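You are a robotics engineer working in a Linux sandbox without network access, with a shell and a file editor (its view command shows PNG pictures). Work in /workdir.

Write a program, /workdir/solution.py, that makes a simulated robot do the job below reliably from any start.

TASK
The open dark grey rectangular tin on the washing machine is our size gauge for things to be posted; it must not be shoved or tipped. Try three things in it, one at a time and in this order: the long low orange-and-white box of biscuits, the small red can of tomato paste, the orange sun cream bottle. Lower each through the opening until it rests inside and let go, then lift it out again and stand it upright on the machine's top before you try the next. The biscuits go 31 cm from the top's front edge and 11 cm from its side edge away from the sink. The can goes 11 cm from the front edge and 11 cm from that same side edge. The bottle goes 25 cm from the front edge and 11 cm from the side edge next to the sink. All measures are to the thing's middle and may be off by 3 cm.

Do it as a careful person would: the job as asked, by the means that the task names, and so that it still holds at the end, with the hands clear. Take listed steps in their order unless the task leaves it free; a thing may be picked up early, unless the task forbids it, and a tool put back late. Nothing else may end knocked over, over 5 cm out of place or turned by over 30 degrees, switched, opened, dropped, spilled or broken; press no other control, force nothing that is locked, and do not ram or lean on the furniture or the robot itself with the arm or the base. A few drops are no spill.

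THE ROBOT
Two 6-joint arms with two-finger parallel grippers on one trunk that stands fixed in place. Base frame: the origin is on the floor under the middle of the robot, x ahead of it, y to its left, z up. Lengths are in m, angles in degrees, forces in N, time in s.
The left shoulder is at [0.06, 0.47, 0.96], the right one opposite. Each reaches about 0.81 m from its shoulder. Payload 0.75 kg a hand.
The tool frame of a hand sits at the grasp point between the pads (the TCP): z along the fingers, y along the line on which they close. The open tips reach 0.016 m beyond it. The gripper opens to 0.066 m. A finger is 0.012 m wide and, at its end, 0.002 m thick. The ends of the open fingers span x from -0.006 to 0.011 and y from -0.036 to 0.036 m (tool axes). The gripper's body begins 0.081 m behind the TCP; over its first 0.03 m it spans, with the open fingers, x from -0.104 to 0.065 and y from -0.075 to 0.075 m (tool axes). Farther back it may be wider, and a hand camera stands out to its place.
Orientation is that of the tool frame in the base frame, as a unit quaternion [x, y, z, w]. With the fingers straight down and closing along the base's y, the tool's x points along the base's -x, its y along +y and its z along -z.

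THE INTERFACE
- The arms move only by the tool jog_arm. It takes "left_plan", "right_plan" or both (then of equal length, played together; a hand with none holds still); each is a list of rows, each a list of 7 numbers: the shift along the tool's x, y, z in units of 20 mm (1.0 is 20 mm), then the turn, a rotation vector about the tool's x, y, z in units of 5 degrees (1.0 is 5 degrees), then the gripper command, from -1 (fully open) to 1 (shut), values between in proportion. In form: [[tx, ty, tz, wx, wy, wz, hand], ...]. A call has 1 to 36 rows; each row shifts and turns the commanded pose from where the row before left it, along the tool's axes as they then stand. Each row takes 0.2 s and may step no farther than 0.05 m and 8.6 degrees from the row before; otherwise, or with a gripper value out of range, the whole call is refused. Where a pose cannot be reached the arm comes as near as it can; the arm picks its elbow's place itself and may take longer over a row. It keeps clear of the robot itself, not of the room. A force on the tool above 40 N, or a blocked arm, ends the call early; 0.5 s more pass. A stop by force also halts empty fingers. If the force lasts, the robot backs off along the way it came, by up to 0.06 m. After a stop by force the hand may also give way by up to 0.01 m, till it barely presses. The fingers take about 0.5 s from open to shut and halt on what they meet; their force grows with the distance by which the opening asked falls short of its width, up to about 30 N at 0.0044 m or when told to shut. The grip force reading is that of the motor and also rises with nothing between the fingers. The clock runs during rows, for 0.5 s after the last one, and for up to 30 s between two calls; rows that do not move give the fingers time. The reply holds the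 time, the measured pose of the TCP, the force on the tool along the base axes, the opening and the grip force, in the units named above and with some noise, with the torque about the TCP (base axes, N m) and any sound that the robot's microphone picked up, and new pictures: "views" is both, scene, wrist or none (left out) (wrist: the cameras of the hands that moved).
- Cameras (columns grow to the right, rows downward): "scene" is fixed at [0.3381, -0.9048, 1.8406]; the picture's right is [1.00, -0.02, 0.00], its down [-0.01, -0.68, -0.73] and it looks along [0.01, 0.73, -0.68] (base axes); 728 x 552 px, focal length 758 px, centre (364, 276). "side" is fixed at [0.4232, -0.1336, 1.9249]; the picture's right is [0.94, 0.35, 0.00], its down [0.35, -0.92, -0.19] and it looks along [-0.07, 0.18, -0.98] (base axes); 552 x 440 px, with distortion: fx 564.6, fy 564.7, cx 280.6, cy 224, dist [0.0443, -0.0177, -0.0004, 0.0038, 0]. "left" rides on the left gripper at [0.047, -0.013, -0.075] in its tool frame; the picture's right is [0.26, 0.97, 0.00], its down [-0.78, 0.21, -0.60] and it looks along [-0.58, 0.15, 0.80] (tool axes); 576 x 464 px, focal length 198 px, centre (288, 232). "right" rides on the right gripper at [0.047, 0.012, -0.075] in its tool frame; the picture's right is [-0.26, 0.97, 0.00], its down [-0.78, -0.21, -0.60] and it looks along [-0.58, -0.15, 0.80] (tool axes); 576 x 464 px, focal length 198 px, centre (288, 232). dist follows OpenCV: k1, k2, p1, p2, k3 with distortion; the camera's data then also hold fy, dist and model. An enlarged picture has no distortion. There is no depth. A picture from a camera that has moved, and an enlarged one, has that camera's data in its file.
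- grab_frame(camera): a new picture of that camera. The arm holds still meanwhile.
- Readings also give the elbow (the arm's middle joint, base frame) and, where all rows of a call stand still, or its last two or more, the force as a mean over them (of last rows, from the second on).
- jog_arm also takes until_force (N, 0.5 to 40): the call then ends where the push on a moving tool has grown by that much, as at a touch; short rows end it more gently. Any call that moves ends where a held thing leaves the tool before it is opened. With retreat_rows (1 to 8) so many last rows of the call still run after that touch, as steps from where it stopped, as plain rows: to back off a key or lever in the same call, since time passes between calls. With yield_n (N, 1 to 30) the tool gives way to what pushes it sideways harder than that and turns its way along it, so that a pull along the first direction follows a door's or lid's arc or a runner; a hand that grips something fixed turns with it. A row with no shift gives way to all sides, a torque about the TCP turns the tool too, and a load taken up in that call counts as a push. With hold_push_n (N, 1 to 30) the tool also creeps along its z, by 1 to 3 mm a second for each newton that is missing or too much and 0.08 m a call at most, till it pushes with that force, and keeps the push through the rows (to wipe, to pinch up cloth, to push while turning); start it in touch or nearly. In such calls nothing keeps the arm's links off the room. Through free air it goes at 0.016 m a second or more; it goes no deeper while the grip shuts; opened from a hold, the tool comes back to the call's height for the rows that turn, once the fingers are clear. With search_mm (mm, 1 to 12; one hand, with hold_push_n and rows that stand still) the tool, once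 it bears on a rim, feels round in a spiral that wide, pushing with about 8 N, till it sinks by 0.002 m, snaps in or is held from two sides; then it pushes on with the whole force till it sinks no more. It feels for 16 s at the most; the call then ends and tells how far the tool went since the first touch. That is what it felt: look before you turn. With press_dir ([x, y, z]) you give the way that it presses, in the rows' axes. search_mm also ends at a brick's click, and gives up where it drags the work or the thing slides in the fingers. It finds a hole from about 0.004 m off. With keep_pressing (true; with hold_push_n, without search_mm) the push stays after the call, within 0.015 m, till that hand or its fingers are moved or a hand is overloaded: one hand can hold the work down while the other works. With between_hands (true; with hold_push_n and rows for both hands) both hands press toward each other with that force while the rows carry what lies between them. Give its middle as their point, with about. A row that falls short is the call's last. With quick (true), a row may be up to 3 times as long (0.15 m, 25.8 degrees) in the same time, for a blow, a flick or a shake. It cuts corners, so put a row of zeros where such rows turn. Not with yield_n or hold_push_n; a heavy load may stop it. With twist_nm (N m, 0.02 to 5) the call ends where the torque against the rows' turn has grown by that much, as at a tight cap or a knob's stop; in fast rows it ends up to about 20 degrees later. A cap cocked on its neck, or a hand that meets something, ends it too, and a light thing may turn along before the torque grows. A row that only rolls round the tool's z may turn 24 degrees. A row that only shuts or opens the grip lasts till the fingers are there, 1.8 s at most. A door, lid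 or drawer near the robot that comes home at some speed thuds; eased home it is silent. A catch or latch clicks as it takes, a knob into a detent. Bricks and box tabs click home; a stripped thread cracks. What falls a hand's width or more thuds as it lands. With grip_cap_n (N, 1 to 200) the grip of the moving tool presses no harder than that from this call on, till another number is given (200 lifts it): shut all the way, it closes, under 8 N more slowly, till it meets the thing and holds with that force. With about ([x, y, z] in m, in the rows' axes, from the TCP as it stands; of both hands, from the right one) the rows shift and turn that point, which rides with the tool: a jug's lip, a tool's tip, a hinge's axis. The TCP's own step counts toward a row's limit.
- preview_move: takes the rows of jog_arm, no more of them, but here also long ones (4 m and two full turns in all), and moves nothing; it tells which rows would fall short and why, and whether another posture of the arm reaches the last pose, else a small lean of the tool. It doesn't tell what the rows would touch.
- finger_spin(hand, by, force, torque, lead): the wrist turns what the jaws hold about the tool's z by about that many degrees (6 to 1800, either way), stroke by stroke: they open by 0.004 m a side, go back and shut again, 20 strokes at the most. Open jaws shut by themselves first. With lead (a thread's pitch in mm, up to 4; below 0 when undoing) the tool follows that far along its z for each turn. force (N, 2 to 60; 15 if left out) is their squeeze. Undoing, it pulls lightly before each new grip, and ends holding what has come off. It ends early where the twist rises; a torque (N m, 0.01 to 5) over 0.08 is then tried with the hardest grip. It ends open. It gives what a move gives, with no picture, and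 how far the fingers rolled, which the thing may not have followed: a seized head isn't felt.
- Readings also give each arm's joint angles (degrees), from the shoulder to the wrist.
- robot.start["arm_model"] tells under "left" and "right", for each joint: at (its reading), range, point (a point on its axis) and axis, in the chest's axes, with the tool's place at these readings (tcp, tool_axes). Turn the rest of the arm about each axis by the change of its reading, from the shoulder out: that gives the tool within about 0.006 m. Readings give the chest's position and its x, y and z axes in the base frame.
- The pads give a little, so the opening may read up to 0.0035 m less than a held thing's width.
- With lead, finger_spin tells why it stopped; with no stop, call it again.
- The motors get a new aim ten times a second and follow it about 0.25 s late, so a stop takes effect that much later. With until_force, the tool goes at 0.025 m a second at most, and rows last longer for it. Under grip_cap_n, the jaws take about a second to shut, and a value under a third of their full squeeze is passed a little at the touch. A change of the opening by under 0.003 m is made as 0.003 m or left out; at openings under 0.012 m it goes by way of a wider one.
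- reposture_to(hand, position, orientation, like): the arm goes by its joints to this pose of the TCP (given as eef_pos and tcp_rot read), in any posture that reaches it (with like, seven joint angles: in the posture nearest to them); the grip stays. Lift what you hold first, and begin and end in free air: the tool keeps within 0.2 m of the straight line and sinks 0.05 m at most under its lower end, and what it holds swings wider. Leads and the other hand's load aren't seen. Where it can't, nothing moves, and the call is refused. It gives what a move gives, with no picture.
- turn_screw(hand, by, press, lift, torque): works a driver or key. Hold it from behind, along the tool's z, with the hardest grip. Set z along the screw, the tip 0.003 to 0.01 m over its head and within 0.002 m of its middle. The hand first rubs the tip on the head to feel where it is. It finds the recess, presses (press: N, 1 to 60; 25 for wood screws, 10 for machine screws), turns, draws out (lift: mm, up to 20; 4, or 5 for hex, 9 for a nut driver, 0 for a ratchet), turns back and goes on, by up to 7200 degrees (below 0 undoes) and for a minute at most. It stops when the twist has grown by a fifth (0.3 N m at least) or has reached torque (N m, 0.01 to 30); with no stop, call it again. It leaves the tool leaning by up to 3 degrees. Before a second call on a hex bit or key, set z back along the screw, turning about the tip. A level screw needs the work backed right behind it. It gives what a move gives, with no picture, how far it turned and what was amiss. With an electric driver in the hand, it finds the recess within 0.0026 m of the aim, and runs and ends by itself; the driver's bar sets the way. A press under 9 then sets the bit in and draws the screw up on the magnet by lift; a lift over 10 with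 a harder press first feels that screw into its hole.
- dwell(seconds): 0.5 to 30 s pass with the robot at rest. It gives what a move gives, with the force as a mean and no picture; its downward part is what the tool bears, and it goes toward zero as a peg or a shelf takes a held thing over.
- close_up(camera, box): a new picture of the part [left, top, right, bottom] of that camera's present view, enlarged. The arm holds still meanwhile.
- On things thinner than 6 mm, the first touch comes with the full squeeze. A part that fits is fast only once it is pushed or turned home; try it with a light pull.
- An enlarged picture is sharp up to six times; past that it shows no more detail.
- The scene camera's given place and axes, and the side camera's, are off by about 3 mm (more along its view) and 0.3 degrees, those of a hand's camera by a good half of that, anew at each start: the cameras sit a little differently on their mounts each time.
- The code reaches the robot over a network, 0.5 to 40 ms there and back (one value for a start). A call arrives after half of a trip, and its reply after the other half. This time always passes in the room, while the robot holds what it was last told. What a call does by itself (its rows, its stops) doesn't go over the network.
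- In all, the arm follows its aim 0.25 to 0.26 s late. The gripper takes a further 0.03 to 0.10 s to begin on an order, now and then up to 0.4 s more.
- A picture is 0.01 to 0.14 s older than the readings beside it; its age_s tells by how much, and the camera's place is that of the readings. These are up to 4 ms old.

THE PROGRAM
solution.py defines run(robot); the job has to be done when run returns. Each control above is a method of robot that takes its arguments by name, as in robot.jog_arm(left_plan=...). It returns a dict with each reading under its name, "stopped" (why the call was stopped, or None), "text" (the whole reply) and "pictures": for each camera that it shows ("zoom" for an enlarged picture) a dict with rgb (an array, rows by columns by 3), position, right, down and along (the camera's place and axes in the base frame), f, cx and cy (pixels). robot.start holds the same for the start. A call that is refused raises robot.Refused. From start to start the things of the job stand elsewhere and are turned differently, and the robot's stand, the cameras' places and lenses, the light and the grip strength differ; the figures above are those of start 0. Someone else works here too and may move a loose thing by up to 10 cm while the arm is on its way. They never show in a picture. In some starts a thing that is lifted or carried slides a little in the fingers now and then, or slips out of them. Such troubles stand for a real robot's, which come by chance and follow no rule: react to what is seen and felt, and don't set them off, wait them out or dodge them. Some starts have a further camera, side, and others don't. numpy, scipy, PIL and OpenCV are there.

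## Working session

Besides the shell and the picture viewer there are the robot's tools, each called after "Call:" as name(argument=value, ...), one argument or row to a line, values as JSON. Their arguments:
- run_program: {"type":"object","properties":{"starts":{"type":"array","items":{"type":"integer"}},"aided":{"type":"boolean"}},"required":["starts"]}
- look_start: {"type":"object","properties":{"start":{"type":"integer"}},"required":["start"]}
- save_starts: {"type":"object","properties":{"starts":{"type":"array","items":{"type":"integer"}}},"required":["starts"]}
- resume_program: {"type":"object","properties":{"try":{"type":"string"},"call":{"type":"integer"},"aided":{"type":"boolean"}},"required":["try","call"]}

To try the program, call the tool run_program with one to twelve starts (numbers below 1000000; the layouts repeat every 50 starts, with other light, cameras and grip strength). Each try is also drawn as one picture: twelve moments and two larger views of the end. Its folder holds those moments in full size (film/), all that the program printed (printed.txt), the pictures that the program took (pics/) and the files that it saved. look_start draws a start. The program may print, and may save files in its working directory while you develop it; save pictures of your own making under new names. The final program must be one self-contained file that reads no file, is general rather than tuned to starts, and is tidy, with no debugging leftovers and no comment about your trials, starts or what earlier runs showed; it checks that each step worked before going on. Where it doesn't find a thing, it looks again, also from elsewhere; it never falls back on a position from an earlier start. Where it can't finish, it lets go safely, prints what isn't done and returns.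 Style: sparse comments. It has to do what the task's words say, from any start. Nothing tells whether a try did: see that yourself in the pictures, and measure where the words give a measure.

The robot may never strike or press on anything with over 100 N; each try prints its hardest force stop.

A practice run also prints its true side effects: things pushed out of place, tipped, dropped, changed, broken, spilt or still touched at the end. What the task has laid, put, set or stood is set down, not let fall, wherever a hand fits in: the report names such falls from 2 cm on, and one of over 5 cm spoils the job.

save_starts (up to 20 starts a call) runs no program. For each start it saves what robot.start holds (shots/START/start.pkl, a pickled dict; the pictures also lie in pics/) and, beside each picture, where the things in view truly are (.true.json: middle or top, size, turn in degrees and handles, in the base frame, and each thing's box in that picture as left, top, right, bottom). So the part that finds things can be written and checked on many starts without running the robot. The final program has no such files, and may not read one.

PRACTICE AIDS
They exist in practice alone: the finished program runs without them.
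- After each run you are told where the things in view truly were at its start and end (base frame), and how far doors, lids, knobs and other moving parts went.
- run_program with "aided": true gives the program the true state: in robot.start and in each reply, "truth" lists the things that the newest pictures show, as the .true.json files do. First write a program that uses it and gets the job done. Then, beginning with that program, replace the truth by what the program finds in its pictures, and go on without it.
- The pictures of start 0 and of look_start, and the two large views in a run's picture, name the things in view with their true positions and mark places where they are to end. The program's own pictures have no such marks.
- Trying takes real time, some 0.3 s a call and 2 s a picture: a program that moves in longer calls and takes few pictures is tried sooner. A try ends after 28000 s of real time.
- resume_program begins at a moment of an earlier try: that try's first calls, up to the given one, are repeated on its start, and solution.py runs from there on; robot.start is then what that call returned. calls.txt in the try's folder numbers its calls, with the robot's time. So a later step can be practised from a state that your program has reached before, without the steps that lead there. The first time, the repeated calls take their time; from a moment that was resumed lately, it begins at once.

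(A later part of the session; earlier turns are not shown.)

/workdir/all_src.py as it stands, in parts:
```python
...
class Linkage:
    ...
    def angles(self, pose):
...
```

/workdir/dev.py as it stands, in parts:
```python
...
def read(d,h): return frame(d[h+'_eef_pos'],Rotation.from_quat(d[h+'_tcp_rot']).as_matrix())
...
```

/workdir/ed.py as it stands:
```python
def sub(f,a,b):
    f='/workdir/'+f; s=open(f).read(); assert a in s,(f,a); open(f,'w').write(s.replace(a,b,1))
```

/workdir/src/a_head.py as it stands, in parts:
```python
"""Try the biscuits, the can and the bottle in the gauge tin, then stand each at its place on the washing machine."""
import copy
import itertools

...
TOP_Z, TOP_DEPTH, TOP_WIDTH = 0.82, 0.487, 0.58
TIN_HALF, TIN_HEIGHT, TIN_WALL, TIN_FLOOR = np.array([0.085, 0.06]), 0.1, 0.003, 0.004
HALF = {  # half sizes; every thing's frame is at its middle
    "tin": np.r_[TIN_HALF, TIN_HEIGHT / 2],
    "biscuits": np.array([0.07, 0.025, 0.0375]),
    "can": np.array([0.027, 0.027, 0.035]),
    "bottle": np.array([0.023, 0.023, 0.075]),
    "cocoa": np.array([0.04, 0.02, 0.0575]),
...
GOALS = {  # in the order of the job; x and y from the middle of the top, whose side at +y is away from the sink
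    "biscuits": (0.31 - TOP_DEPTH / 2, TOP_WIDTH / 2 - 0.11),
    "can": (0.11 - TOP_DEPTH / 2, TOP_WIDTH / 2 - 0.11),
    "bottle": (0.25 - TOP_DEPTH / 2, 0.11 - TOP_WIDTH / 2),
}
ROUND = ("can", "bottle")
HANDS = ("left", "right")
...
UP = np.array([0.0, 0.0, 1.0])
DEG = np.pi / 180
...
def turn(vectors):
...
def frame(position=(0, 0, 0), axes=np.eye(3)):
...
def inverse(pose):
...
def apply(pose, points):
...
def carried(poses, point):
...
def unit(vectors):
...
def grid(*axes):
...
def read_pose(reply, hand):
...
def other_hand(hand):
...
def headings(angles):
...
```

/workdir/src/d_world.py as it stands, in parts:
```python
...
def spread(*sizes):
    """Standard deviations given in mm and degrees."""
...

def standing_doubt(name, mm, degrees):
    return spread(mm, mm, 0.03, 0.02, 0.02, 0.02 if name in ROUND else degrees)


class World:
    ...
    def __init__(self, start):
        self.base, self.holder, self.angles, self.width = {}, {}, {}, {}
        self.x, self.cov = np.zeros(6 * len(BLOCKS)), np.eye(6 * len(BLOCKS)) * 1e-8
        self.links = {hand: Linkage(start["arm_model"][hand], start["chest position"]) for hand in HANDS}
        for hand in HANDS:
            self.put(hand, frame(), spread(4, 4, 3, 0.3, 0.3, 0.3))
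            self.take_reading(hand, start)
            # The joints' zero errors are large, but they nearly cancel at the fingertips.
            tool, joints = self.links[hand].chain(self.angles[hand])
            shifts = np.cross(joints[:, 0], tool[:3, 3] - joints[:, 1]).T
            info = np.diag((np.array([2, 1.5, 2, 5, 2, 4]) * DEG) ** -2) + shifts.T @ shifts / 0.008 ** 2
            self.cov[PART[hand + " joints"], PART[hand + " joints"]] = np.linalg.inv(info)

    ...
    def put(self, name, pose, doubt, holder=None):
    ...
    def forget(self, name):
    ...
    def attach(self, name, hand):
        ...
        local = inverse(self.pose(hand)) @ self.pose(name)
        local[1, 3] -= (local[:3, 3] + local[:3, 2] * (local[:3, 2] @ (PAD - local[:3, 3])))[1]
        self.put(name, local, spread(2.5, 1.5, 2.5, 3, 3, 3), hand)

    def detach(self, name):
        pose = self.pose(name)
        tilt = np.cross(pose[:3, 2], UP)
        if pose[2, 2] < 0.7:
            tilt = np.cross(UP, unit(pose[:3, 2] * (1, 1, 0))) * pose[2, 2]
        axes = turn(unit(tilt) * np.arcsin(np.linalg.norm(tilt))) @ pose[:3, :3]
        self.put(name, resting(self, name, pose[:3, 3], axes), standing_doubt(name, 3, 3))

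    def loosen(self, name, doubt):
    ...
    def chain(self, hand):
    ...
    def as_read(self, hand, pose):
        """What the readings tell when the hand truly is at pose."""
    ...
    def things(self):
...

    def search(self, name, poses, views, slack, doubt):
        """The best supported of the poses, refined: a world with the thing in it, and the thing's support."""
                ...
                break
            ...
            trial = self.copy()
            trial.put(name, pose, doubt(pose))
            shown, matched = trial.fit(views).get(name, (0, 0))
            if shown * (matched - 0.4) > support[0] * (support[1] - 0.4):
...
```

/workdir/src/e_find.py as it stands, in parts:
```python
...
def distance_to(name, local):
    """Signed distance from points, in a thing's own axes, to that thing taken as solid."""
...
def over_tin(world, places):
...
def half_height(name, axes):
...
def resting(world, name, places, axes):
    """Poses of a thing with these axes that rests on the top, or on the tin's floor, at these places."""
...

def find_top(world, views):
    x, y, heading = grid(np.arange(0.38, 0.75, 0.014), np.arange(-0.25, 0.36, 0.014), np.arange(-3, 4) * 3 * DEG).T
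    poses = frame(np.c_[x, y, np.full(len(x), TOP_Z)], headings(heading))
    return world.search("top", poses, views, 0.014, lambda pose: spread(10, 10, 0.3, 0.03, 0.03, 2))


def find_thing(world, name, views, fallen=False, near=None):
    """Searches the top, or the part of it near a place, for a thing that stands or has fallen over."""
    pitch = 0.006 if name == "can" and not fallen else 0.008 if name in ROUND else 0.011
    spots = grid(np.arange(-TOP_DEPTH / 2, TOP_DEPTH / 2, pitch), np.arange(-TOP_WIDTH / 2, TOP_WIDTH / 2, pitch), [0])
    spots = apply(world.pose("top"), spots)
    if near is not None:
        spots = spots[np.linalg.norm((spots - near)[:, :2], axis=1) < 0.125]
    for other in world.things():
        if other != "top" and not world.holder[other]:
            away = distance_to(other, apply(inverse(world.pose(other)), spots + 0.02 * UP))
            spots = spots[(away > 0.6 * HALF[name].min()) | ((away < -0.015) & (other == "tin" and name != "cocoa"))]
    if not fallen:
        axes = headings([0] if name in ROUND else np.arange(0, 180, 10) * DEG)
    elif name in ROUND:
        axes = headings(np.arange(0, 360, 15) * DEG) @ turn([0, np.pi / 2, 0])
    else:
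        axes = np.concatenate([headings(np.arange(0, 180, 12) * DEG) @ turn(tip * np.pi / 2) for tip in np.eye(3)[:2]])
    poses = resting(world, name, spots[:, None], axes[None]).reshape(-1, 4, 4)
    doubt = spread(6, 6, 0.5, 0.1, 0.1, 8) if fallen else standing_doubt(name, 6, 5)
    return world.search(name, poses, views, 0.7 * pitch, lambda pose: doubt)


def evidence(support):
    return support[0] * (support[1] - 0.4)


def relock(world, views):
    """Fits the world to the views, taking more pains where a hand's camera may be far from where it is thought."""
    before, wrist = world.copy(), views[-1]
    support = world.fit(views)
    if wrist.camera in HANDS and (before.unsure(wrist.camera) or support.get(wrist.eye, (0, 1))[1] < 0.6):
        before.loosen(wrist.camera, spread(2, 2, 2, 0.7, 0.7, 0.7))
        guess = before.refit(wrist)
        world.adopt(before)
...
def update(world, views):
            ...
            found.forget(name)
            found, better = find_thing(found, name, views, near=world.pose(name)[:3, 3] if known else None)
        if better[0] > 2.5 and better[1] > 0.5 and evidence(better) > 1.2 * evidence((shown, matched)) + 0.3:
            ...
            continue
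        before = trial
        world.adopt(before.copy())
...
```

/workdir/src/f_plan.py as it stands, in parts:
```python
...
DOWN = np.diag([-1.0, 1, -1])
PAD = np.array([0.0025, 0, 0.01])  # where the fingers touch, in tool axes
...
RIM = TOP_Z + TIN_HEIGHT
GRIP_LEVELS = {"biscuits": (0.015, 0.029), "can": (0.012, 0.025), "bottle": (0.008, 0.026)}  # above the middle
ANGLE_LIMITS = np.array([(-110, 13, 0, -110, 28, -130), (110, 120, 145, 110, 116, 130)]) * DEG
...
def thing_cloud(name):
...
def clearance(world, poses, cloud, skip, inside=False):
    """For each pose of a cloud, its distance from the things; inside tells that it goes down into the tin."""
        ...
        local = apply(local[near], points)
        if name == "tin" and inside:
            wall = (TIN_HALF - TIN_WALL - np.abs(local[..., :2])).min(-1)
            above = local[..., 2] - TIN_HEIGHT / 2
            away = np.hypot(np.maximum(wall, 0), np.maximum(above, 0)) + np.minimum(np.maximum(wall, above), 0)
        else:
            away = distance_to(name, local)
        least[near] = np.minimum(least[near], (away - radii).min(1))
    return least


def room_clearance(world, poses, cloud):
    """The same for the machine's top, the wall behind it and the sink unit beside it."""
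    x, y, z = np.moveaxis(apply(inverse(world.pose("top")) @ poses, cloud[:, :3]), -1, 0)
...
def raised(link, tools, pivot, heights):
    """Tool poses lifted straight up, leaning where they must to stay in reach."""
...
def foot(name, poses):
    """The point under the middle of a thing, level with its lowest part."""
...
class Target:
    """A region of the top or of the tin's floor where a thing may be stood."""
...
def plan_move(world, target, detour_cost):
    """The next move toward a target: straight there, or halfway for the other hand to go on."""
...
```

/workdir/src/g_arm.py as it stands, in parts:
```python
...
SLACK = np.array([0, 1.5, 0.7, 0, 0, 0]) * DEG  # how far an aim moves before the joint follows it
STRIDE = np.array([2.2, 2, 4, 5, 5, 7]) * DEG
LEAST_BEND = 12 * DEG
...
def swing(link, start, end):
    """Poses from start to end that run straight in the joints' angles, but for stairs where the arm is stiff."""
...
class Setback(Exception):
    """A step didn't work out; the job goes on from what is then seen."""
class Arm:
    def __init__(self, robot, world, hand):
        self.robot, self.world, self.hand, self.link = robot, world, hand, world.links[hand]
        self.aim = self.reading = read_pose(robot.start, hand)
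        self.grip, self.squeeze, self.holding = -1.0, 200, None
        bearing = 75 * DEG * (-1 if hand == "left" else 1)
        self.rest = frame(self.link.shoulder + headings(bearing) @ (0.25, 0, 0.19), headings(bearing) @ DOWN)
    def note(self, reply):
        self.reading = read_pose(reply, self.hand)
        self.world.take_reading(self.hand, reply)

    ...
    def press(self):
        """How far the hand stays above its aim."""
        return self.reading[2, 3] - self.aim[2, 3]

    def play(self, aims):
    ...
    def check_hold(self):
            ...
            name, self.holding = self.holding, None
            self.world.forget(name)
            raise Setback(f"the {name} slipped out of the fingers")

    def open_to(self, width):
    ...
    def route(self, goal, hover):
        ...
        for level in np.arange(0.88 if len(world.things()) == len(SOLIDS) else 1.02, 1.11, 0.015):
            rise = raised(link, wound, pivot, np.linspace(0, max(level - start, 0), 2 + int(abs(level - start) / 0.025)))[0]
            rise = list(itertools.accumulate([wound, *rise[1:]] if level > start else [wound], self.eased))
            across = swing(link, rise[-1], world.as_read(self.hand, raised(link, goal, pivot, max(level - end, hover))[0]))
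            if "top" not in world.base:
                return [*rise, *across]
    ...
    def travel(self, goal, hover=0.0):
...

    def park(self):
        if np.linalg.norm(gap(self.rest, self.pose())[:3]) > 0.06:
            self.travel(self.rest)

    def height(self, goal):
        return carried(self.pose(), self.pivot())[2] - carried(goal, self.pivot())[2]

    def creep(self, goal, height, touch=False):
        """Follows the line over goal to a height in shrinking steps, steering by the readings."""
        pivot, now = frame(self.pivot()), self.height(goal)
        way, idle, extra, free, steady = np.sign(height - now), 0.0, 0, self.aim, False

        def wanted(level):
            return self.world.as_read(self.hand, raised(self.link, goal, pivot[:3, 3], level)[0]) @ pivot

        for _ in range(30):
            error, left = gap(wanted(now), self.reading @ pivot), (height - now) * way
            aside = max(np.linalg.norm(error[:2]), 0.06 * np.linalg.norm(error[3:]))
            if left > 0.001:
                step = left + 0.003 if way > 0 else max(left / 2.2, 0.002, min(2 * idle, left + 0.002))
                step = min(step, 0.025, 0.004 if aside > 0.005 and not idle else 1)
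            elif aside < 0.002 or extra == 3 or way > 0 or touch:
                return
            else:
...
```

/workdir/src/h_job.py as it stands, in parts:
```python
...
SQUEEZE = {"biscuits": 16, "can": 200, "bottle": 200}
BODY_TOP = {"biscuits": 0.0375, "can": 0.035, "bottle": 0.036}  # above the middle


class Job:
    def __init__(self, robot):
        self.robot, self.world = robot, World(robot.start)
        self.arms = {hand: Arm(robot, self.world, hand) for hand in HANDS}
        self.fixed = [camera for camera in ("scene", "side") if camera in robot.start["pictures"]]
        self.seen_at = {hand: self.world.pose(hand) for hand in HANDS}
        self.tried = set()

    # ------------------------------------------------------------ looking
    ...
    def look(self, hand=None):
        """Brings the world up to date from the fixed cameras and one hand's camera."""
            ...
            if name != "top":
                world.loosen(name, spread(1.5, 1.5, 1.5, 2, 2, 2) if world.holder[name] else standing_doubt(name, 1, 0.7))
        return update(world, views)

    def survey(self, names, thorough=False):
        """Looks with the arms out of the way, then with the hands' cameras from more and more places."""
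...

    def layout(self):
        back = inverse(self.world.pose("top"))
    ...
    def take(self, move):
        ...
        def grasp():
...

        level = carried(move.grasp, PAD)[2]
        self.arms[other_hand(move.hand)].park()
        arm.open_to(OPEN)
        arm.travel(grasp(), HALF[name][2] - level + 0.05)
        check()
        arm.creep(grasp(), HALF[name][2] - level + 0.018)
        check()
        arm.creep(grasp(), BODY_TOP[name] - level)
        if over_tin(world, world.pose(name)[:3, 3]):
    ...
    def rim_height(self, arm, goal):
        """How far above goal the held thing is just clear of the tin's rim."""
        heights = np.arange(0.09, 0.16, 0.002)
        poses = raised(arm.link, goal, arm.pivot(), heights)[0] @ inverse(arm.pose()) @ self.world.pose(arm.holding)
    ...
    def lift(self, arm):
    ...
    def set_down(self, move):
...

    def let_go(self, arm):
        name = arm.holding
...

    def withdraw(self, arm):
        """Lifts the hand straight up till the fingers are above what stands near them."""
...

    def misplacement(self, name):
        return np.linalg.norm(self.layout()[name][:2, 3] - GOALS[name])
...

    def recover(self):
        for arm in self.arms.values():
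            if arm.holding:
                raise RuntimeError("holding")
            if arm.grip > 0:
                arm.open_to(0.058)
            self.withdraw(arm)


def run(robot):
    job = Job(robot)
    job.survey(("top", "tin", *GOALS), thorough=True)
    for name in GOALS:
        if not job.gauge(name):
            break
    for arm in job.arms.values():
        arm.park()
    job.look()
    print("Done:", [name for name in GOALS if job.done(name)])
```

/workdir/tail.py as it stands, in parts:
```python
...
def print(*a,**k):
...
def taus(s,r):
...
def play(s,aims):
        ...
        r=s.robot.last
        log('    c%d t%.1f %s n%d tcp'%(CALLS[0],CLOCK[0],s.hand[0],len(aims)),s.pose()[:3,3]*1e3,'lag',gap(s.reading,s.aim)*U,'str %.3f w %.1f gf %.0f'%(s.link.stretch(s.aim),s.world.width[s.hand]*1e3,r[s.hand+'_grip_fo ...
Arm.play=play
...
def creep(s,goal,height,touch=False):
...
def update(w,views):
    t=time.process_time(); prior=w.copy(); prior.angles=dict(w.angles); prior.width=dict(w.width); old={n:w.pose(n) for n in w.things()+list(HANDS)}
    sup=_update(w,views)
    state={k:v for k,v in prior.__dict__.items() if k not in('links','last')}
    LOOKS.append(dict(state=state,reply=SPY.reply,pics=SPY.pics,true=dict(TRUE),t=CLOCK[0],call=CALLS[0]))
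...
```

View /workdir/v/a.png

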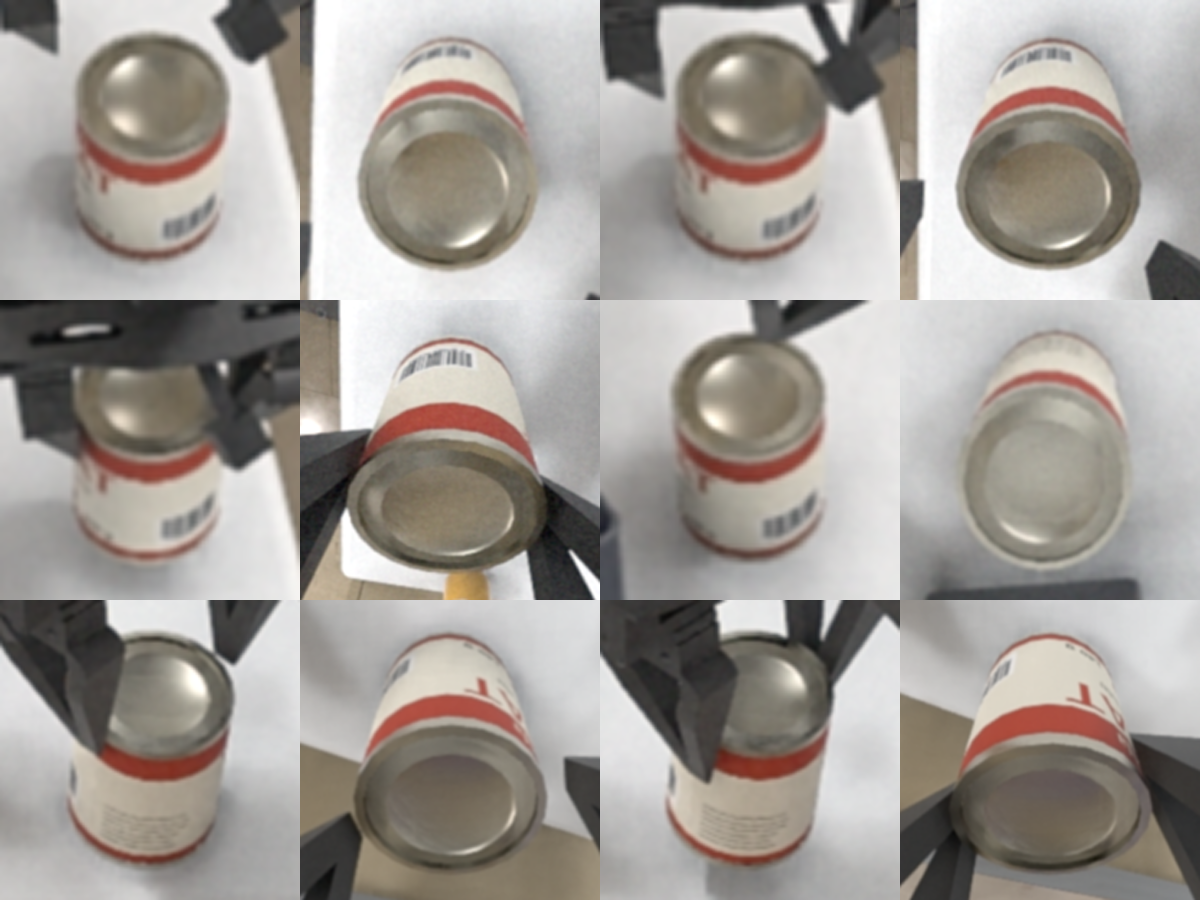

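```bash
cd /workdir; export OMP_NUM_THREADS=1 OPENBLAS_NUM_THREADS=1; cp -r src src_012; cat > e6.py <<'E'
from ed import sub
# ---- arm
sub('src/g_arm.py','''STRIDE =''','''GIVE = np.array([0, 0.006, 0.003])  # how far the first three joints yield, in radians per N m
STRIDE =''')
sub('src/g_arm.py','''        self.aim = self.reading = read_pose(robot.start, hand)
        self.grip, self.squeeze, self.holding = -1.0, 200, None
''','''        self.note(robot.start)
        self.aim, self.grip, self.squeeze, self.holding = self.reading, -1.0, 200, None
''')
sub('src/g_arm.py','''        self.reading = read_pose(reply, self.hand)
''','''        self.reading, self.force = read_pose(reply, self.hand), np.array(reply[self.hand + "_wrist_force"], float)
''')
sub('src/g_arm.py','''        """How far the hand stays above its aim."""
        return self.reading[2, 3] - self.aim[2, 3]
''','''        """How far the hand stays above its aim, going by the motors' torques behind the force reading."""
        tool, joints = self.link.chain(self.link.angles(self.reading))
        wrist, tip = (np.cross(joints[:3, 0], point - joints[:3, 1]).T for point in (joints[4, 1], tool[:3, 3]))
        torques = np.linalg.solve(wrist, (wrist @ wrist.T + 0.05 ** 2 * np.eye(3)) @ self.force)
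        return tip[2] @ (GIVE * torques) - 0.0125 * tip[2, 1] ** 2
''')
sub('src/g_arm.py','''            self.world.forget(name)
''','''            self.world.forget(name)
            self.world.dropped.add(name)
''')
sub('src/g_arm.py','''            rise = raised(link, wound, pivot, np.linspace(0, max(level - start, 0), 2 + int(abs(level - start) / 0.025)))[0]
            rise = list(itertools.accumulate([wound, *rise[1:]] if level > start else [wound], self.eased))
            across = swing(link, rise[-1], world.as_read(self.hand, raised(link, goal, pivot, max(level - end, hover))[0]))
''','''            rise = raised(link, wound, pivot, np.linspace(0, level - start, 2 + int(abs(level - start) / 0.025)))[0]
            rise = list(itertools.accumulate([wound, *rise[1:]] if level > start else [wound], self.eased))
            above = raised(link, goal, pivot, max(level - end, hover))[0]
            across = swing(link, rise[-1], world.as_read(self.hand, above))
''')
# ---- world
sub('src/d_world.py','''def standing_doubt(name, mm, degrees):
    return''','''def upright(pose):
    return pose[2, 2] > 0.99


def resting_doubt(name, pose, mm, degrees):
    """The uncertainty of a thing at rest. One that stands upright can only have slid and turned."""
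    if not upright(pose):
        return spread(mm, mm, mm / 3, degrees, degrees, degrees)
    return''')
sub('src/d_world.py','''self.base, self.holder, self.angles, self.width = {}, {}, {}, {}''','''self.base, self.holder, self.angles, self.width, self.dropped = {}, {}, {}, {}, set()''')
sub('src/d_world.py','''        self.put(name, local, spread(2.5, 1.5, 2.5, 3, 3, 3), hand)
''','''        self.put(name, local, spread(2.5, 1.5, 2.5, 3, 3, 3), hand)
        self.dropped.discard(name)
''')
sub('src/d_world.py','''        pose = self.pose(name)
        tilt = np.cross(pose[:3, 2], UP)
        if pose[2, 2] < 0.7:
            tilt = np.cross(UP, unit(pose[:3, 2] * (1, 1, 0))) * pose[2, 2]
        axes = turn(unit(tilt) * np.arcsin(np.linalg.norm(tilt))) @ pose[:3, :3]
        self.put(name, resting(self, name, pose[:3, 3], axes), standing_doubt(name, 3, 3))
''','''        pose = self.pose(name)
        pose = resting(self, name, pose[:3, 3], headings(np.arctan2(pose[1, 0], pose[0, 0])))
        self.put(name, pose, resting_doubt(name, pose, 3, 3))
''')
sub('src/d_world.py','''def search(self, name, poses, views, slack, doubt):''','''def search(self, name, poses, views, slack):''')
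sub('src/d_world.py','''            trial.put(name, pose, doubt(pose))
''','''            doubt = spread(10, 10, 0.3, 0.03, 0.03, 2) if name == "top" else resting_doubt(name, pose, 6, 5)
            trial.put(name, pose, doubt)
''')
# ---- finding
s=open('/workdir/src/e_find.py').read()
a=s.index('def find_top');b=s.index('def evidence')
s=s[:a]+'''def find_top(world, views):
    x, y, heading = grid(np.arange(0.38, 0.75, 0.014), np.arange(-0.25, 0.36, 0.014), np.arange(-3, 4) * 3 * DEG).T
    return world.search("top", frame(np.c_[x, y, np.full(len(x), TOP_Z)], headings(heading)), views, 0.014)


def free_spots(world, name, pitch, near):
    """Places on the top, or on the part of it near a point, where a thing's middle could be."""
    spots = grid(np.arange(-TOP_DEPTH / 2, TOP_DEPTH / 2, pitch), np.arange(-TOP_WIDTH / 2, TOP_WIDTH / 2, pitch), [0])
    spots = apply(world.pose("top"), spots)
    if near is not None:
        spots = spots[np.linalg.norm((spots - near)[:, :2], axis=1) < 0.125]
    for other in world.things():
        if other != "top" and not world.holder[other]:
            away = distance_to(other, apply(inverse(world.pose(other)), spots + 0.02 * UP))
            spots = spots[(away > 0.6 * HALF[name].min()) | ((away < -0.015) & (other == "tin" and name != "cocoa"))]
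    return spots[:, None]


def find_standing(world, name, views, near):
    pitch = 0.006 if name == "can" else 0.008 if name in ROUND else 0.011
    axes = headings([0] if name in ROUND else np.arange(0, 180, 10) * DEG)
    poses = resting(world, name, free_spots(world, name, pitch, near), axes[None]).reshape(-1, 4, 4)
    return world.search(name, poses, views, 0.7 * pitch)


def find_fallen(world, name, views, near):
    """Searches for a thing that lies on the top or in the tin, or leans on the tin's wall."""
    spots, found = free_spots(world, name, 0.01, near), []
    for tip in np.arange(90, 10, -12) * DEG:
        for axis in np.eye(3)[:1 if name in ROUND else 2]:
            axes = headings(np.arange(0, 360, 12) * DEG) @ turn(axis * tip)
            poses = resting(world, name, spots, axes[None]).reshape(-1, 4, 4)
            room = clearance(world, poses, thing_cloud(name), name, over_tin(world, poses[:, :3, 3]))
            found.append(poses[(room > -0.01) & ((room < 0.012) | (tip > 89 * DEG))])
        spots = spots[over_tin(world, spots[:, 0])]
    return world.search(name, np.concatenate(found), views, 0.007)


'''+s[b:]
a=s.index('''            found, better = find_thing(''');b=s.index('''        before = trial''')
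s=s[:a]+'''            near = world.pose(name)[:3, 3] if known else None
            results = [find_standing(found, name, views, near)]
            if name in world.dropped or (known and name in GOALS and max(matched, results[0][1][1]) < 0.45):
                results.append(find_fallen(found, name, views, near))
            found, better = max(results, key=lambda result: evidence(result[1]))
        if better[0] > 2.5 and better[1] > 0.5 and evidence(better) > 1.2 * evidence((shown, matched)) + 0.3:
            if not held:
                trial.put(name, found.pose(name), resting_doubt(name, found.pose(name), 5, 3))
        elif held or not known or matched > 0.3:
            continue
        elif name in GOALS:
            world.dropped.add(name)
'''+s[b:]
open('/workdir/src/e_find.py','w').write(s)
# ---- planning
sub('src/f_plan.py','''"biscuits": (0.015, 0.029), "can": (0.012, 0.025)''','''"biscuits": (0.015, 0.0245), "can": (0.012, 0.022)''')
sub('src/f_plan.py','''        if name == "tin" and inside:
            wall = (TIN_HALF - TIN_WALL - np.abs(local[..., :2])).min(-1)
            above = local[..., 2] - TIN_HEIGHT / 2
            away = np.hypot(np.maximum(wall, 0), np.maximum(above, 0)) + np.minimum(np.maximum(wall, above), 0)
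        else:
            away = distance_to(name, local)
''','''        away = distance_to(name, local)
        if name == "tin" and np.any(inside):
            wall = (TIN_HALF - TIN_WALL - np.abs(local[..., :2])).min(-1)
            above = local[..., 2] - TIN_HEIGHT / 2
            within = np.hypot(np.maximum(wall, 0), np.maximum(above, 0)) + np.minimum(np.maximum(wall, above), 0)
            away = np.where(np.broadcast_to(inside, near.shape)[near, None], within, away)
''')
E
python3 e6.py
python3 - <<'E'
s=open('/workdir/src/h_job.py').read()
s=s.replace('''BODY_TOP = {"biscuits": 0.0375, "can": 0.035, "bottle": 0.036}  # above the middle
''','''NECK = {"biscuits": 0, "can": 0, "bottle": 0.039}  # how far a narrow top stands above the body
''')
s=s.replace('''                world.loosen(name, spread(1.5, 1.5, 1.5, 2, 2, 2) if world.holder[name] else standing_doubt(name, 1, 0.7))
        return update(world, views)
''','''                world.loosen(name, spread(1.5, 1.5, 1.5, 2, 2, 2) if world.holder[name]
                             else resting_doubt(name, world.pose(name), 1, 0.7))
        update(world, views)
''')
a=s.index('    def survey');b=s.index('    def layout')
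s=s[:a]+'''    def park(self):
        for arm in self.arms.values():
            arm.park()

    def knows(self, *names):
        return all(name in self.world.base for name in ("top", "tin", *names))

    def survey(self, *names):
        """Looks with the arms out of the way, then with the hands' cameras from more and more places."""
        self.park()
        self.look()
        for x, y in (0.08, 0.14), (0.16, 0.22), (0.12, 0.02):
            for hand in HANDS:
                top = self.world.base.get("top", frame((0.52, 0.05, TOP_Z)))
                place = carried(top, np.array([x - TOP_DEPTH / 2, y if hand == "left" else -y, 0.28]))
                self.arms[other_hand(hand)].park()
                self.arms[hand].travel(frame(place, DOWN))
                self.look(hand)
            if self.knows(*names):
                return
        raise Setback("not everything is to be seen")

'''+s[b:]
s=s.replace('''        level = carried(move.grasp, PAD)[2]
''','''        pose = world.pose(name)
        depth = pose[2, 3] + half_height(name, pose[:3, :3]) - carried(grasp(), PAD)[2]
''')
s=s.replace('HALF[name][2] - level + 0.05','depth + 0.05').replace('HALF[name][2] - level + 0.018','depth + 0.018').replace('BODY_TOP[name] - level','depth - NECK[name] * upright(pose)')
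s=s.replace('heights = np.arange(0.09, 0.16, 0.002)','heights = np.arange(0.026, 0.16, 0.002)')
a=s.index('    def let_go');b=s.index('    def withdraw')
s=s[:a]+'''    def carry(self, move):
        """Stands the held thing at its target or, where that keeps failing, at any free spot."""
        arm = self.arms[move.hand]
        for attempt in range(5):
            if attempt == 2:
                move.target = Target("halfway", move.name)
            try:
                self.lift(arm)
                self.set_down(move)
                return
            except Setback as setback:
                if not arm.holding or attempt == 4:
                    raise
                print(f"Trying again: {setback}.")

'''+s[a:]
a=s.index('    def misplacement')
s=s[:a]+'''    def recover(self):
        """Empties the hands, lowering what they hold till it rests, and lifts them clear."""
        for arm in self.arms.values():
            if arm.holding:
                height = foot(arm.holding, self.world.pose(arm.holding))[2] - TOP_Z
                with contextlib.suppress(Setback):
                    arm.creep(frame(-height * UP) @ arm.pose(), -0.003, touch=True)
            if arm.holding:
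                self.world.forget(arm.holding)
                self.world.dropped.add(arm.holding)
            if arm.grip > 0:
                arm.open_to(self.world.width[arm.hand] + 0.012)
            with contextlib.suppress(Setback):
                self.withdraw(arm)

    # ------------------------------------------------------------ the steps

    def in_tin(self, name):
        return self.knows(name) and over_tin(self.world, self.world.pose(name)[:3, 3])

    def done(self, name):
        return (name in self.tried - self.world.dropped and self.knows(name) and upright(self.world.pose(name))
                and np.linalg.norm(self.layout()[name][:2, 3] - GOALS[name]) < 0.024 and not self.in_tin(name))

    def gauge(self, name):
        """Tries a thing in the tin, if that is still to do, and stands it at its place. Tells whether it got done."""
        world, detour_cost = self.world, 3
        for _ in range(12):
            try:
                if not self.knows(name) or not self.surveyed:
                    self.survey(name)
                    self.surveyed = True
                if self.done(name):
                    return True
                move = plan_move(world, Target("goal" if name in self.tried else "tin", name), detour_cost)
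                if move.cost > HOPELESS:
                    self.surveyed = False
                    raise Setback(f"no safe way to take the {name}")
                self.take(move)
                self.carry(move)
                self.let_go(self.arms[move.hand])
                self.look(move.hand)
                if move.target.kind == "tin" and self.in_tin(name):
                    self.tried.add(name)
                detour_cost = 25 if move.target.kind == "halfway" else 3
            except (Setback, self.robot.Refused) as setback:
                print(f"Starting afresh with the {name}: {setback}.")
                self.recover()
        return self.done(name)


def run(robot):
    job = Job(robot)
    for _ in range(3):
        if not all(job.gauge(name) for name in GOALS):
            break
        with contextlib.suppress(Setback):
            job.park()
            job.look()
        if all(job.done(name) for name in GOALS):
            print("All three were tried in the tin and stand at their places.")
            return
    with contextlib.suppress(Setback):
        job.park()
    for name in GOALS:
        if not job.done(name):
            print(f"Not done: the {name} " + ("isn't at its place." if name in job.tried else "wasn't tried in the tin."))
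'''
s=s.replace('        self.tried = set()\n','        self.tried, self.surveyed = set(), False\n')
s=s.replace('\n\n\nclass Job','\nHOPELESS = 150  # a move that costs more than this would run into something\n\n\nclass Job')
open('/workdir/src/h_job.py','w').write(s)
s=open('/workdir/src/a_head.py').read().replace('import copy\n','import contextlib\nimport copy\n');open('/workdir/src/a_head.py','w').write(s)
s=open('/workdir/tail.py').read().replace("""'tau %.1f %.1f'%taus(s,r))""","""'tau %.1f %.1f'%taus(s,r),'P %.0f'%(s.press()*1e3))""").replace("""state={k:v for k,v in prior.__dict__.items() if k not in('links','last')}""","""state={k:v for k,v in prior.__dict__.items() if k not in('links','last')}; state['dropped']=dr""").replace("t=time.process_time(); prior","t=time.process_time(); dr=set(w.dropped); prior")
open('/workdir/tail.py','w').write(s)
E
./mk.sh; grep -n "standing_doubt\|find_thing" src/*.py; (python3 t4.py "[19,15]" > o1.txt &  python3 t4.py "[33,25]" > o2.txt; wait); cat o1.txt o2.txt
```

```text
ok
start 19
  biscuits halfway left  cost   2.0 spot -144  -37 roll   0 pitch   5 along  -2 depth 22 clear 46.1 33.5 lean 0/0 0/4  3.4s
  biscuits tin     right cost  21.5 spot    6   -0 roll  -1 pitch  25 along  14 depth 15 clear 37.7  2.7 lean 0/0 0/7  1.4s
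  biscuits halfway right cost  22.6 spot -144   25 roll   0 pitch  24 along  16 depth 16 clear  2.7 20.0 lean 0/7 0/0  3.0s
  biscuits goal    left  cost   0.6 spot   -0    1 roll   0 pitch   8 along  -1 depth 22 clear 43.2 43.3 lean 0/0 0/1  0.9s
  can      tin     right cost  30.0 spot   18  -10 roll  -1 pitch  23 along   0 depth 14 clear 24.0  1.0 lean 0/0 0/7  3.1s
  can      halfway right cost  26.2 spot -186    7 roll  -0 pitch  23 along   0 depth 13 clear  1.6 48.9 lean 0/7 0/0  3.2s
  can      goal    left  cost   0.4 spot   -0    0 roll   0 pitch  -1 along   0 depth 23 clear 41.0 41.1 lean 0/0 0/0  1.0s
  bottle   tin     right cost   3.9 spot    8   -5 roll   0 pitch  31 along   0 depth 52 clear 22.3 22.2 lean 0/0 0/4  1.2s
  bottle   goal    right cost   3.7 spot   -0   -0 roll  -0 pitch  33 along   0 depth 52 clear 22.4 22.7 lean 0/3 0/0  1.2s
start 15
  biscuits tin     left  cost  29.6 spot   -2  -12 roll   3 pitch  21 along -17 depth 16 clear 39.8  2.2 lean 0/0 6/13  2.9s
  biscuits goal    left  cost  23.6 spot    2   -1 roll -10 pitch  14 along  -7 depth 19 clear  3.2 42.2 lean 1/8 0/0  2.8s
  can      halfway right cost   3.5 spot -184  -49 roll  -3 pitch   5 along   0 depth 23 clear 16.3 40.9 lean 0/1 0/0  3.1s
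  can      tin     left  cost   4.3 spot   -8    7 roll   1 pitch  11 along   0 depth 20 clear 42.0 12.6 lean 0/0 0/8  1.4s
  can      goal    left  cost   4.2 spot    1   -3 roll   0 pitch  11 along   0 depth 20 clear 12.7 42.7 lean 0/8 0/0  1.3s
  bottle   tin     right cost   5.1 spot  -11    7 roll  -0 pitch  37 along   0 depth 51 clear 24.8 20.5 lean 0/0 0/5  1.3s
  bottle   goal    right cost   4.3 spot    0   -1 roll  -1 pitch  36 along   0 depth 53 clear 20.2 23.1 lean 0/5 0/0  1.3s
start 33
  biscuits tin     left  cost  21.5 spot    8    0 roll   1 pitch  22 along -15 depth 16 clear 38.8  2.6 lean 0/0 0/6  3.2s
  biscuits goal    left  cost  19.6 spot   -1    4 roll  -0 pitch  22 along -13 depth 18 clear  2.6 37.1 lean 0/7 0/0  2.5s
  can      tin     right cost   8.8 spot   15    7 roll  -1 pitch  15 along   0 depth 18 clear 21.0  9.2 lean 0/0 1/8  1.3s
  can      halfway right cost  11.5 spot -186   25 roll  -4 pitch  16 along   0 depth 16 clear  7.8 26.4 lean 0/6 0/4  3.2s
  can      goal    left  cost   0.6 spot   -0    0 roll   0 pitch   2 along   0 depth 23 clear 35.3 41.1 lean 0/0 0/0  0.9s
  bottle   tin     right cost   3.8 spot    4    2 roll  -1 pitch  27 along   0 depth 51 clear 21.7 22.1 lean 0/0 0/2  1.3s
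  bottle   goal    right cost   3.3 spot   -0    0 roll  -0 pitch  27 along   0 depth 50 clear 23.3 23.3 lean 0/2 0/0  1.3s
start 25
  biscuits halfway left  cost   5.1 spot -144 -144 roll   1 pitch  17 along  -2 depth 19 clear 36.7 23.4 lean 0/0 0/2  3.4s
  biscuits tin     right cost  19.0 spot   -4    0 roll  -1 pitch  20 along   9 depth 19 clear 19.1  2.7 lean 0/0 0/7  1.3s
  biscuits halfway right cost  22.1 spot -144   36 roll   0 pitch  21 along   9 depth 18 clear  2.7 27.1 lean 0/7 0/7  2.8s
  biscuits goal    left  cost   1.3 spot   -0    0 roll  -0 pitch   4 along  -0 depth 22 clear 26.2 46.1 lean 0/0 0/0  0.8s
  can      halfway right cost   1.9 spot -186  -46 roll  -1 pitch  16 along   0 depth 22 clear 29.3 40.3 lean 0/0 0/0  3.6s
  can      tin     left  cost   5.0 spot   -7    8 roll  -0 pitch  11 along   0 depth 22 clear 40.8 10.4 lean 0/0 0/8  1.3s
  can      goal    left  cost   4.5 spot    3    0 roll   0 pitch  12 along   0 depth 20 clear 12.3 43.1 lean 0/8 0/0  1.3s
  bottle   tin     left  cost   4.1 spot   -1    1 roll  -0 pitch  35 along   0 depth 52 clear 23.7 23.7 lean 0/5 0/0  1.3s
  bottle   goal    right cost   3.8 spot   -0   -0 roll   0 pitch  32 along   0 depth 53 clear 20.1 21.9 lean 0/3 0/0  1.3s
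```

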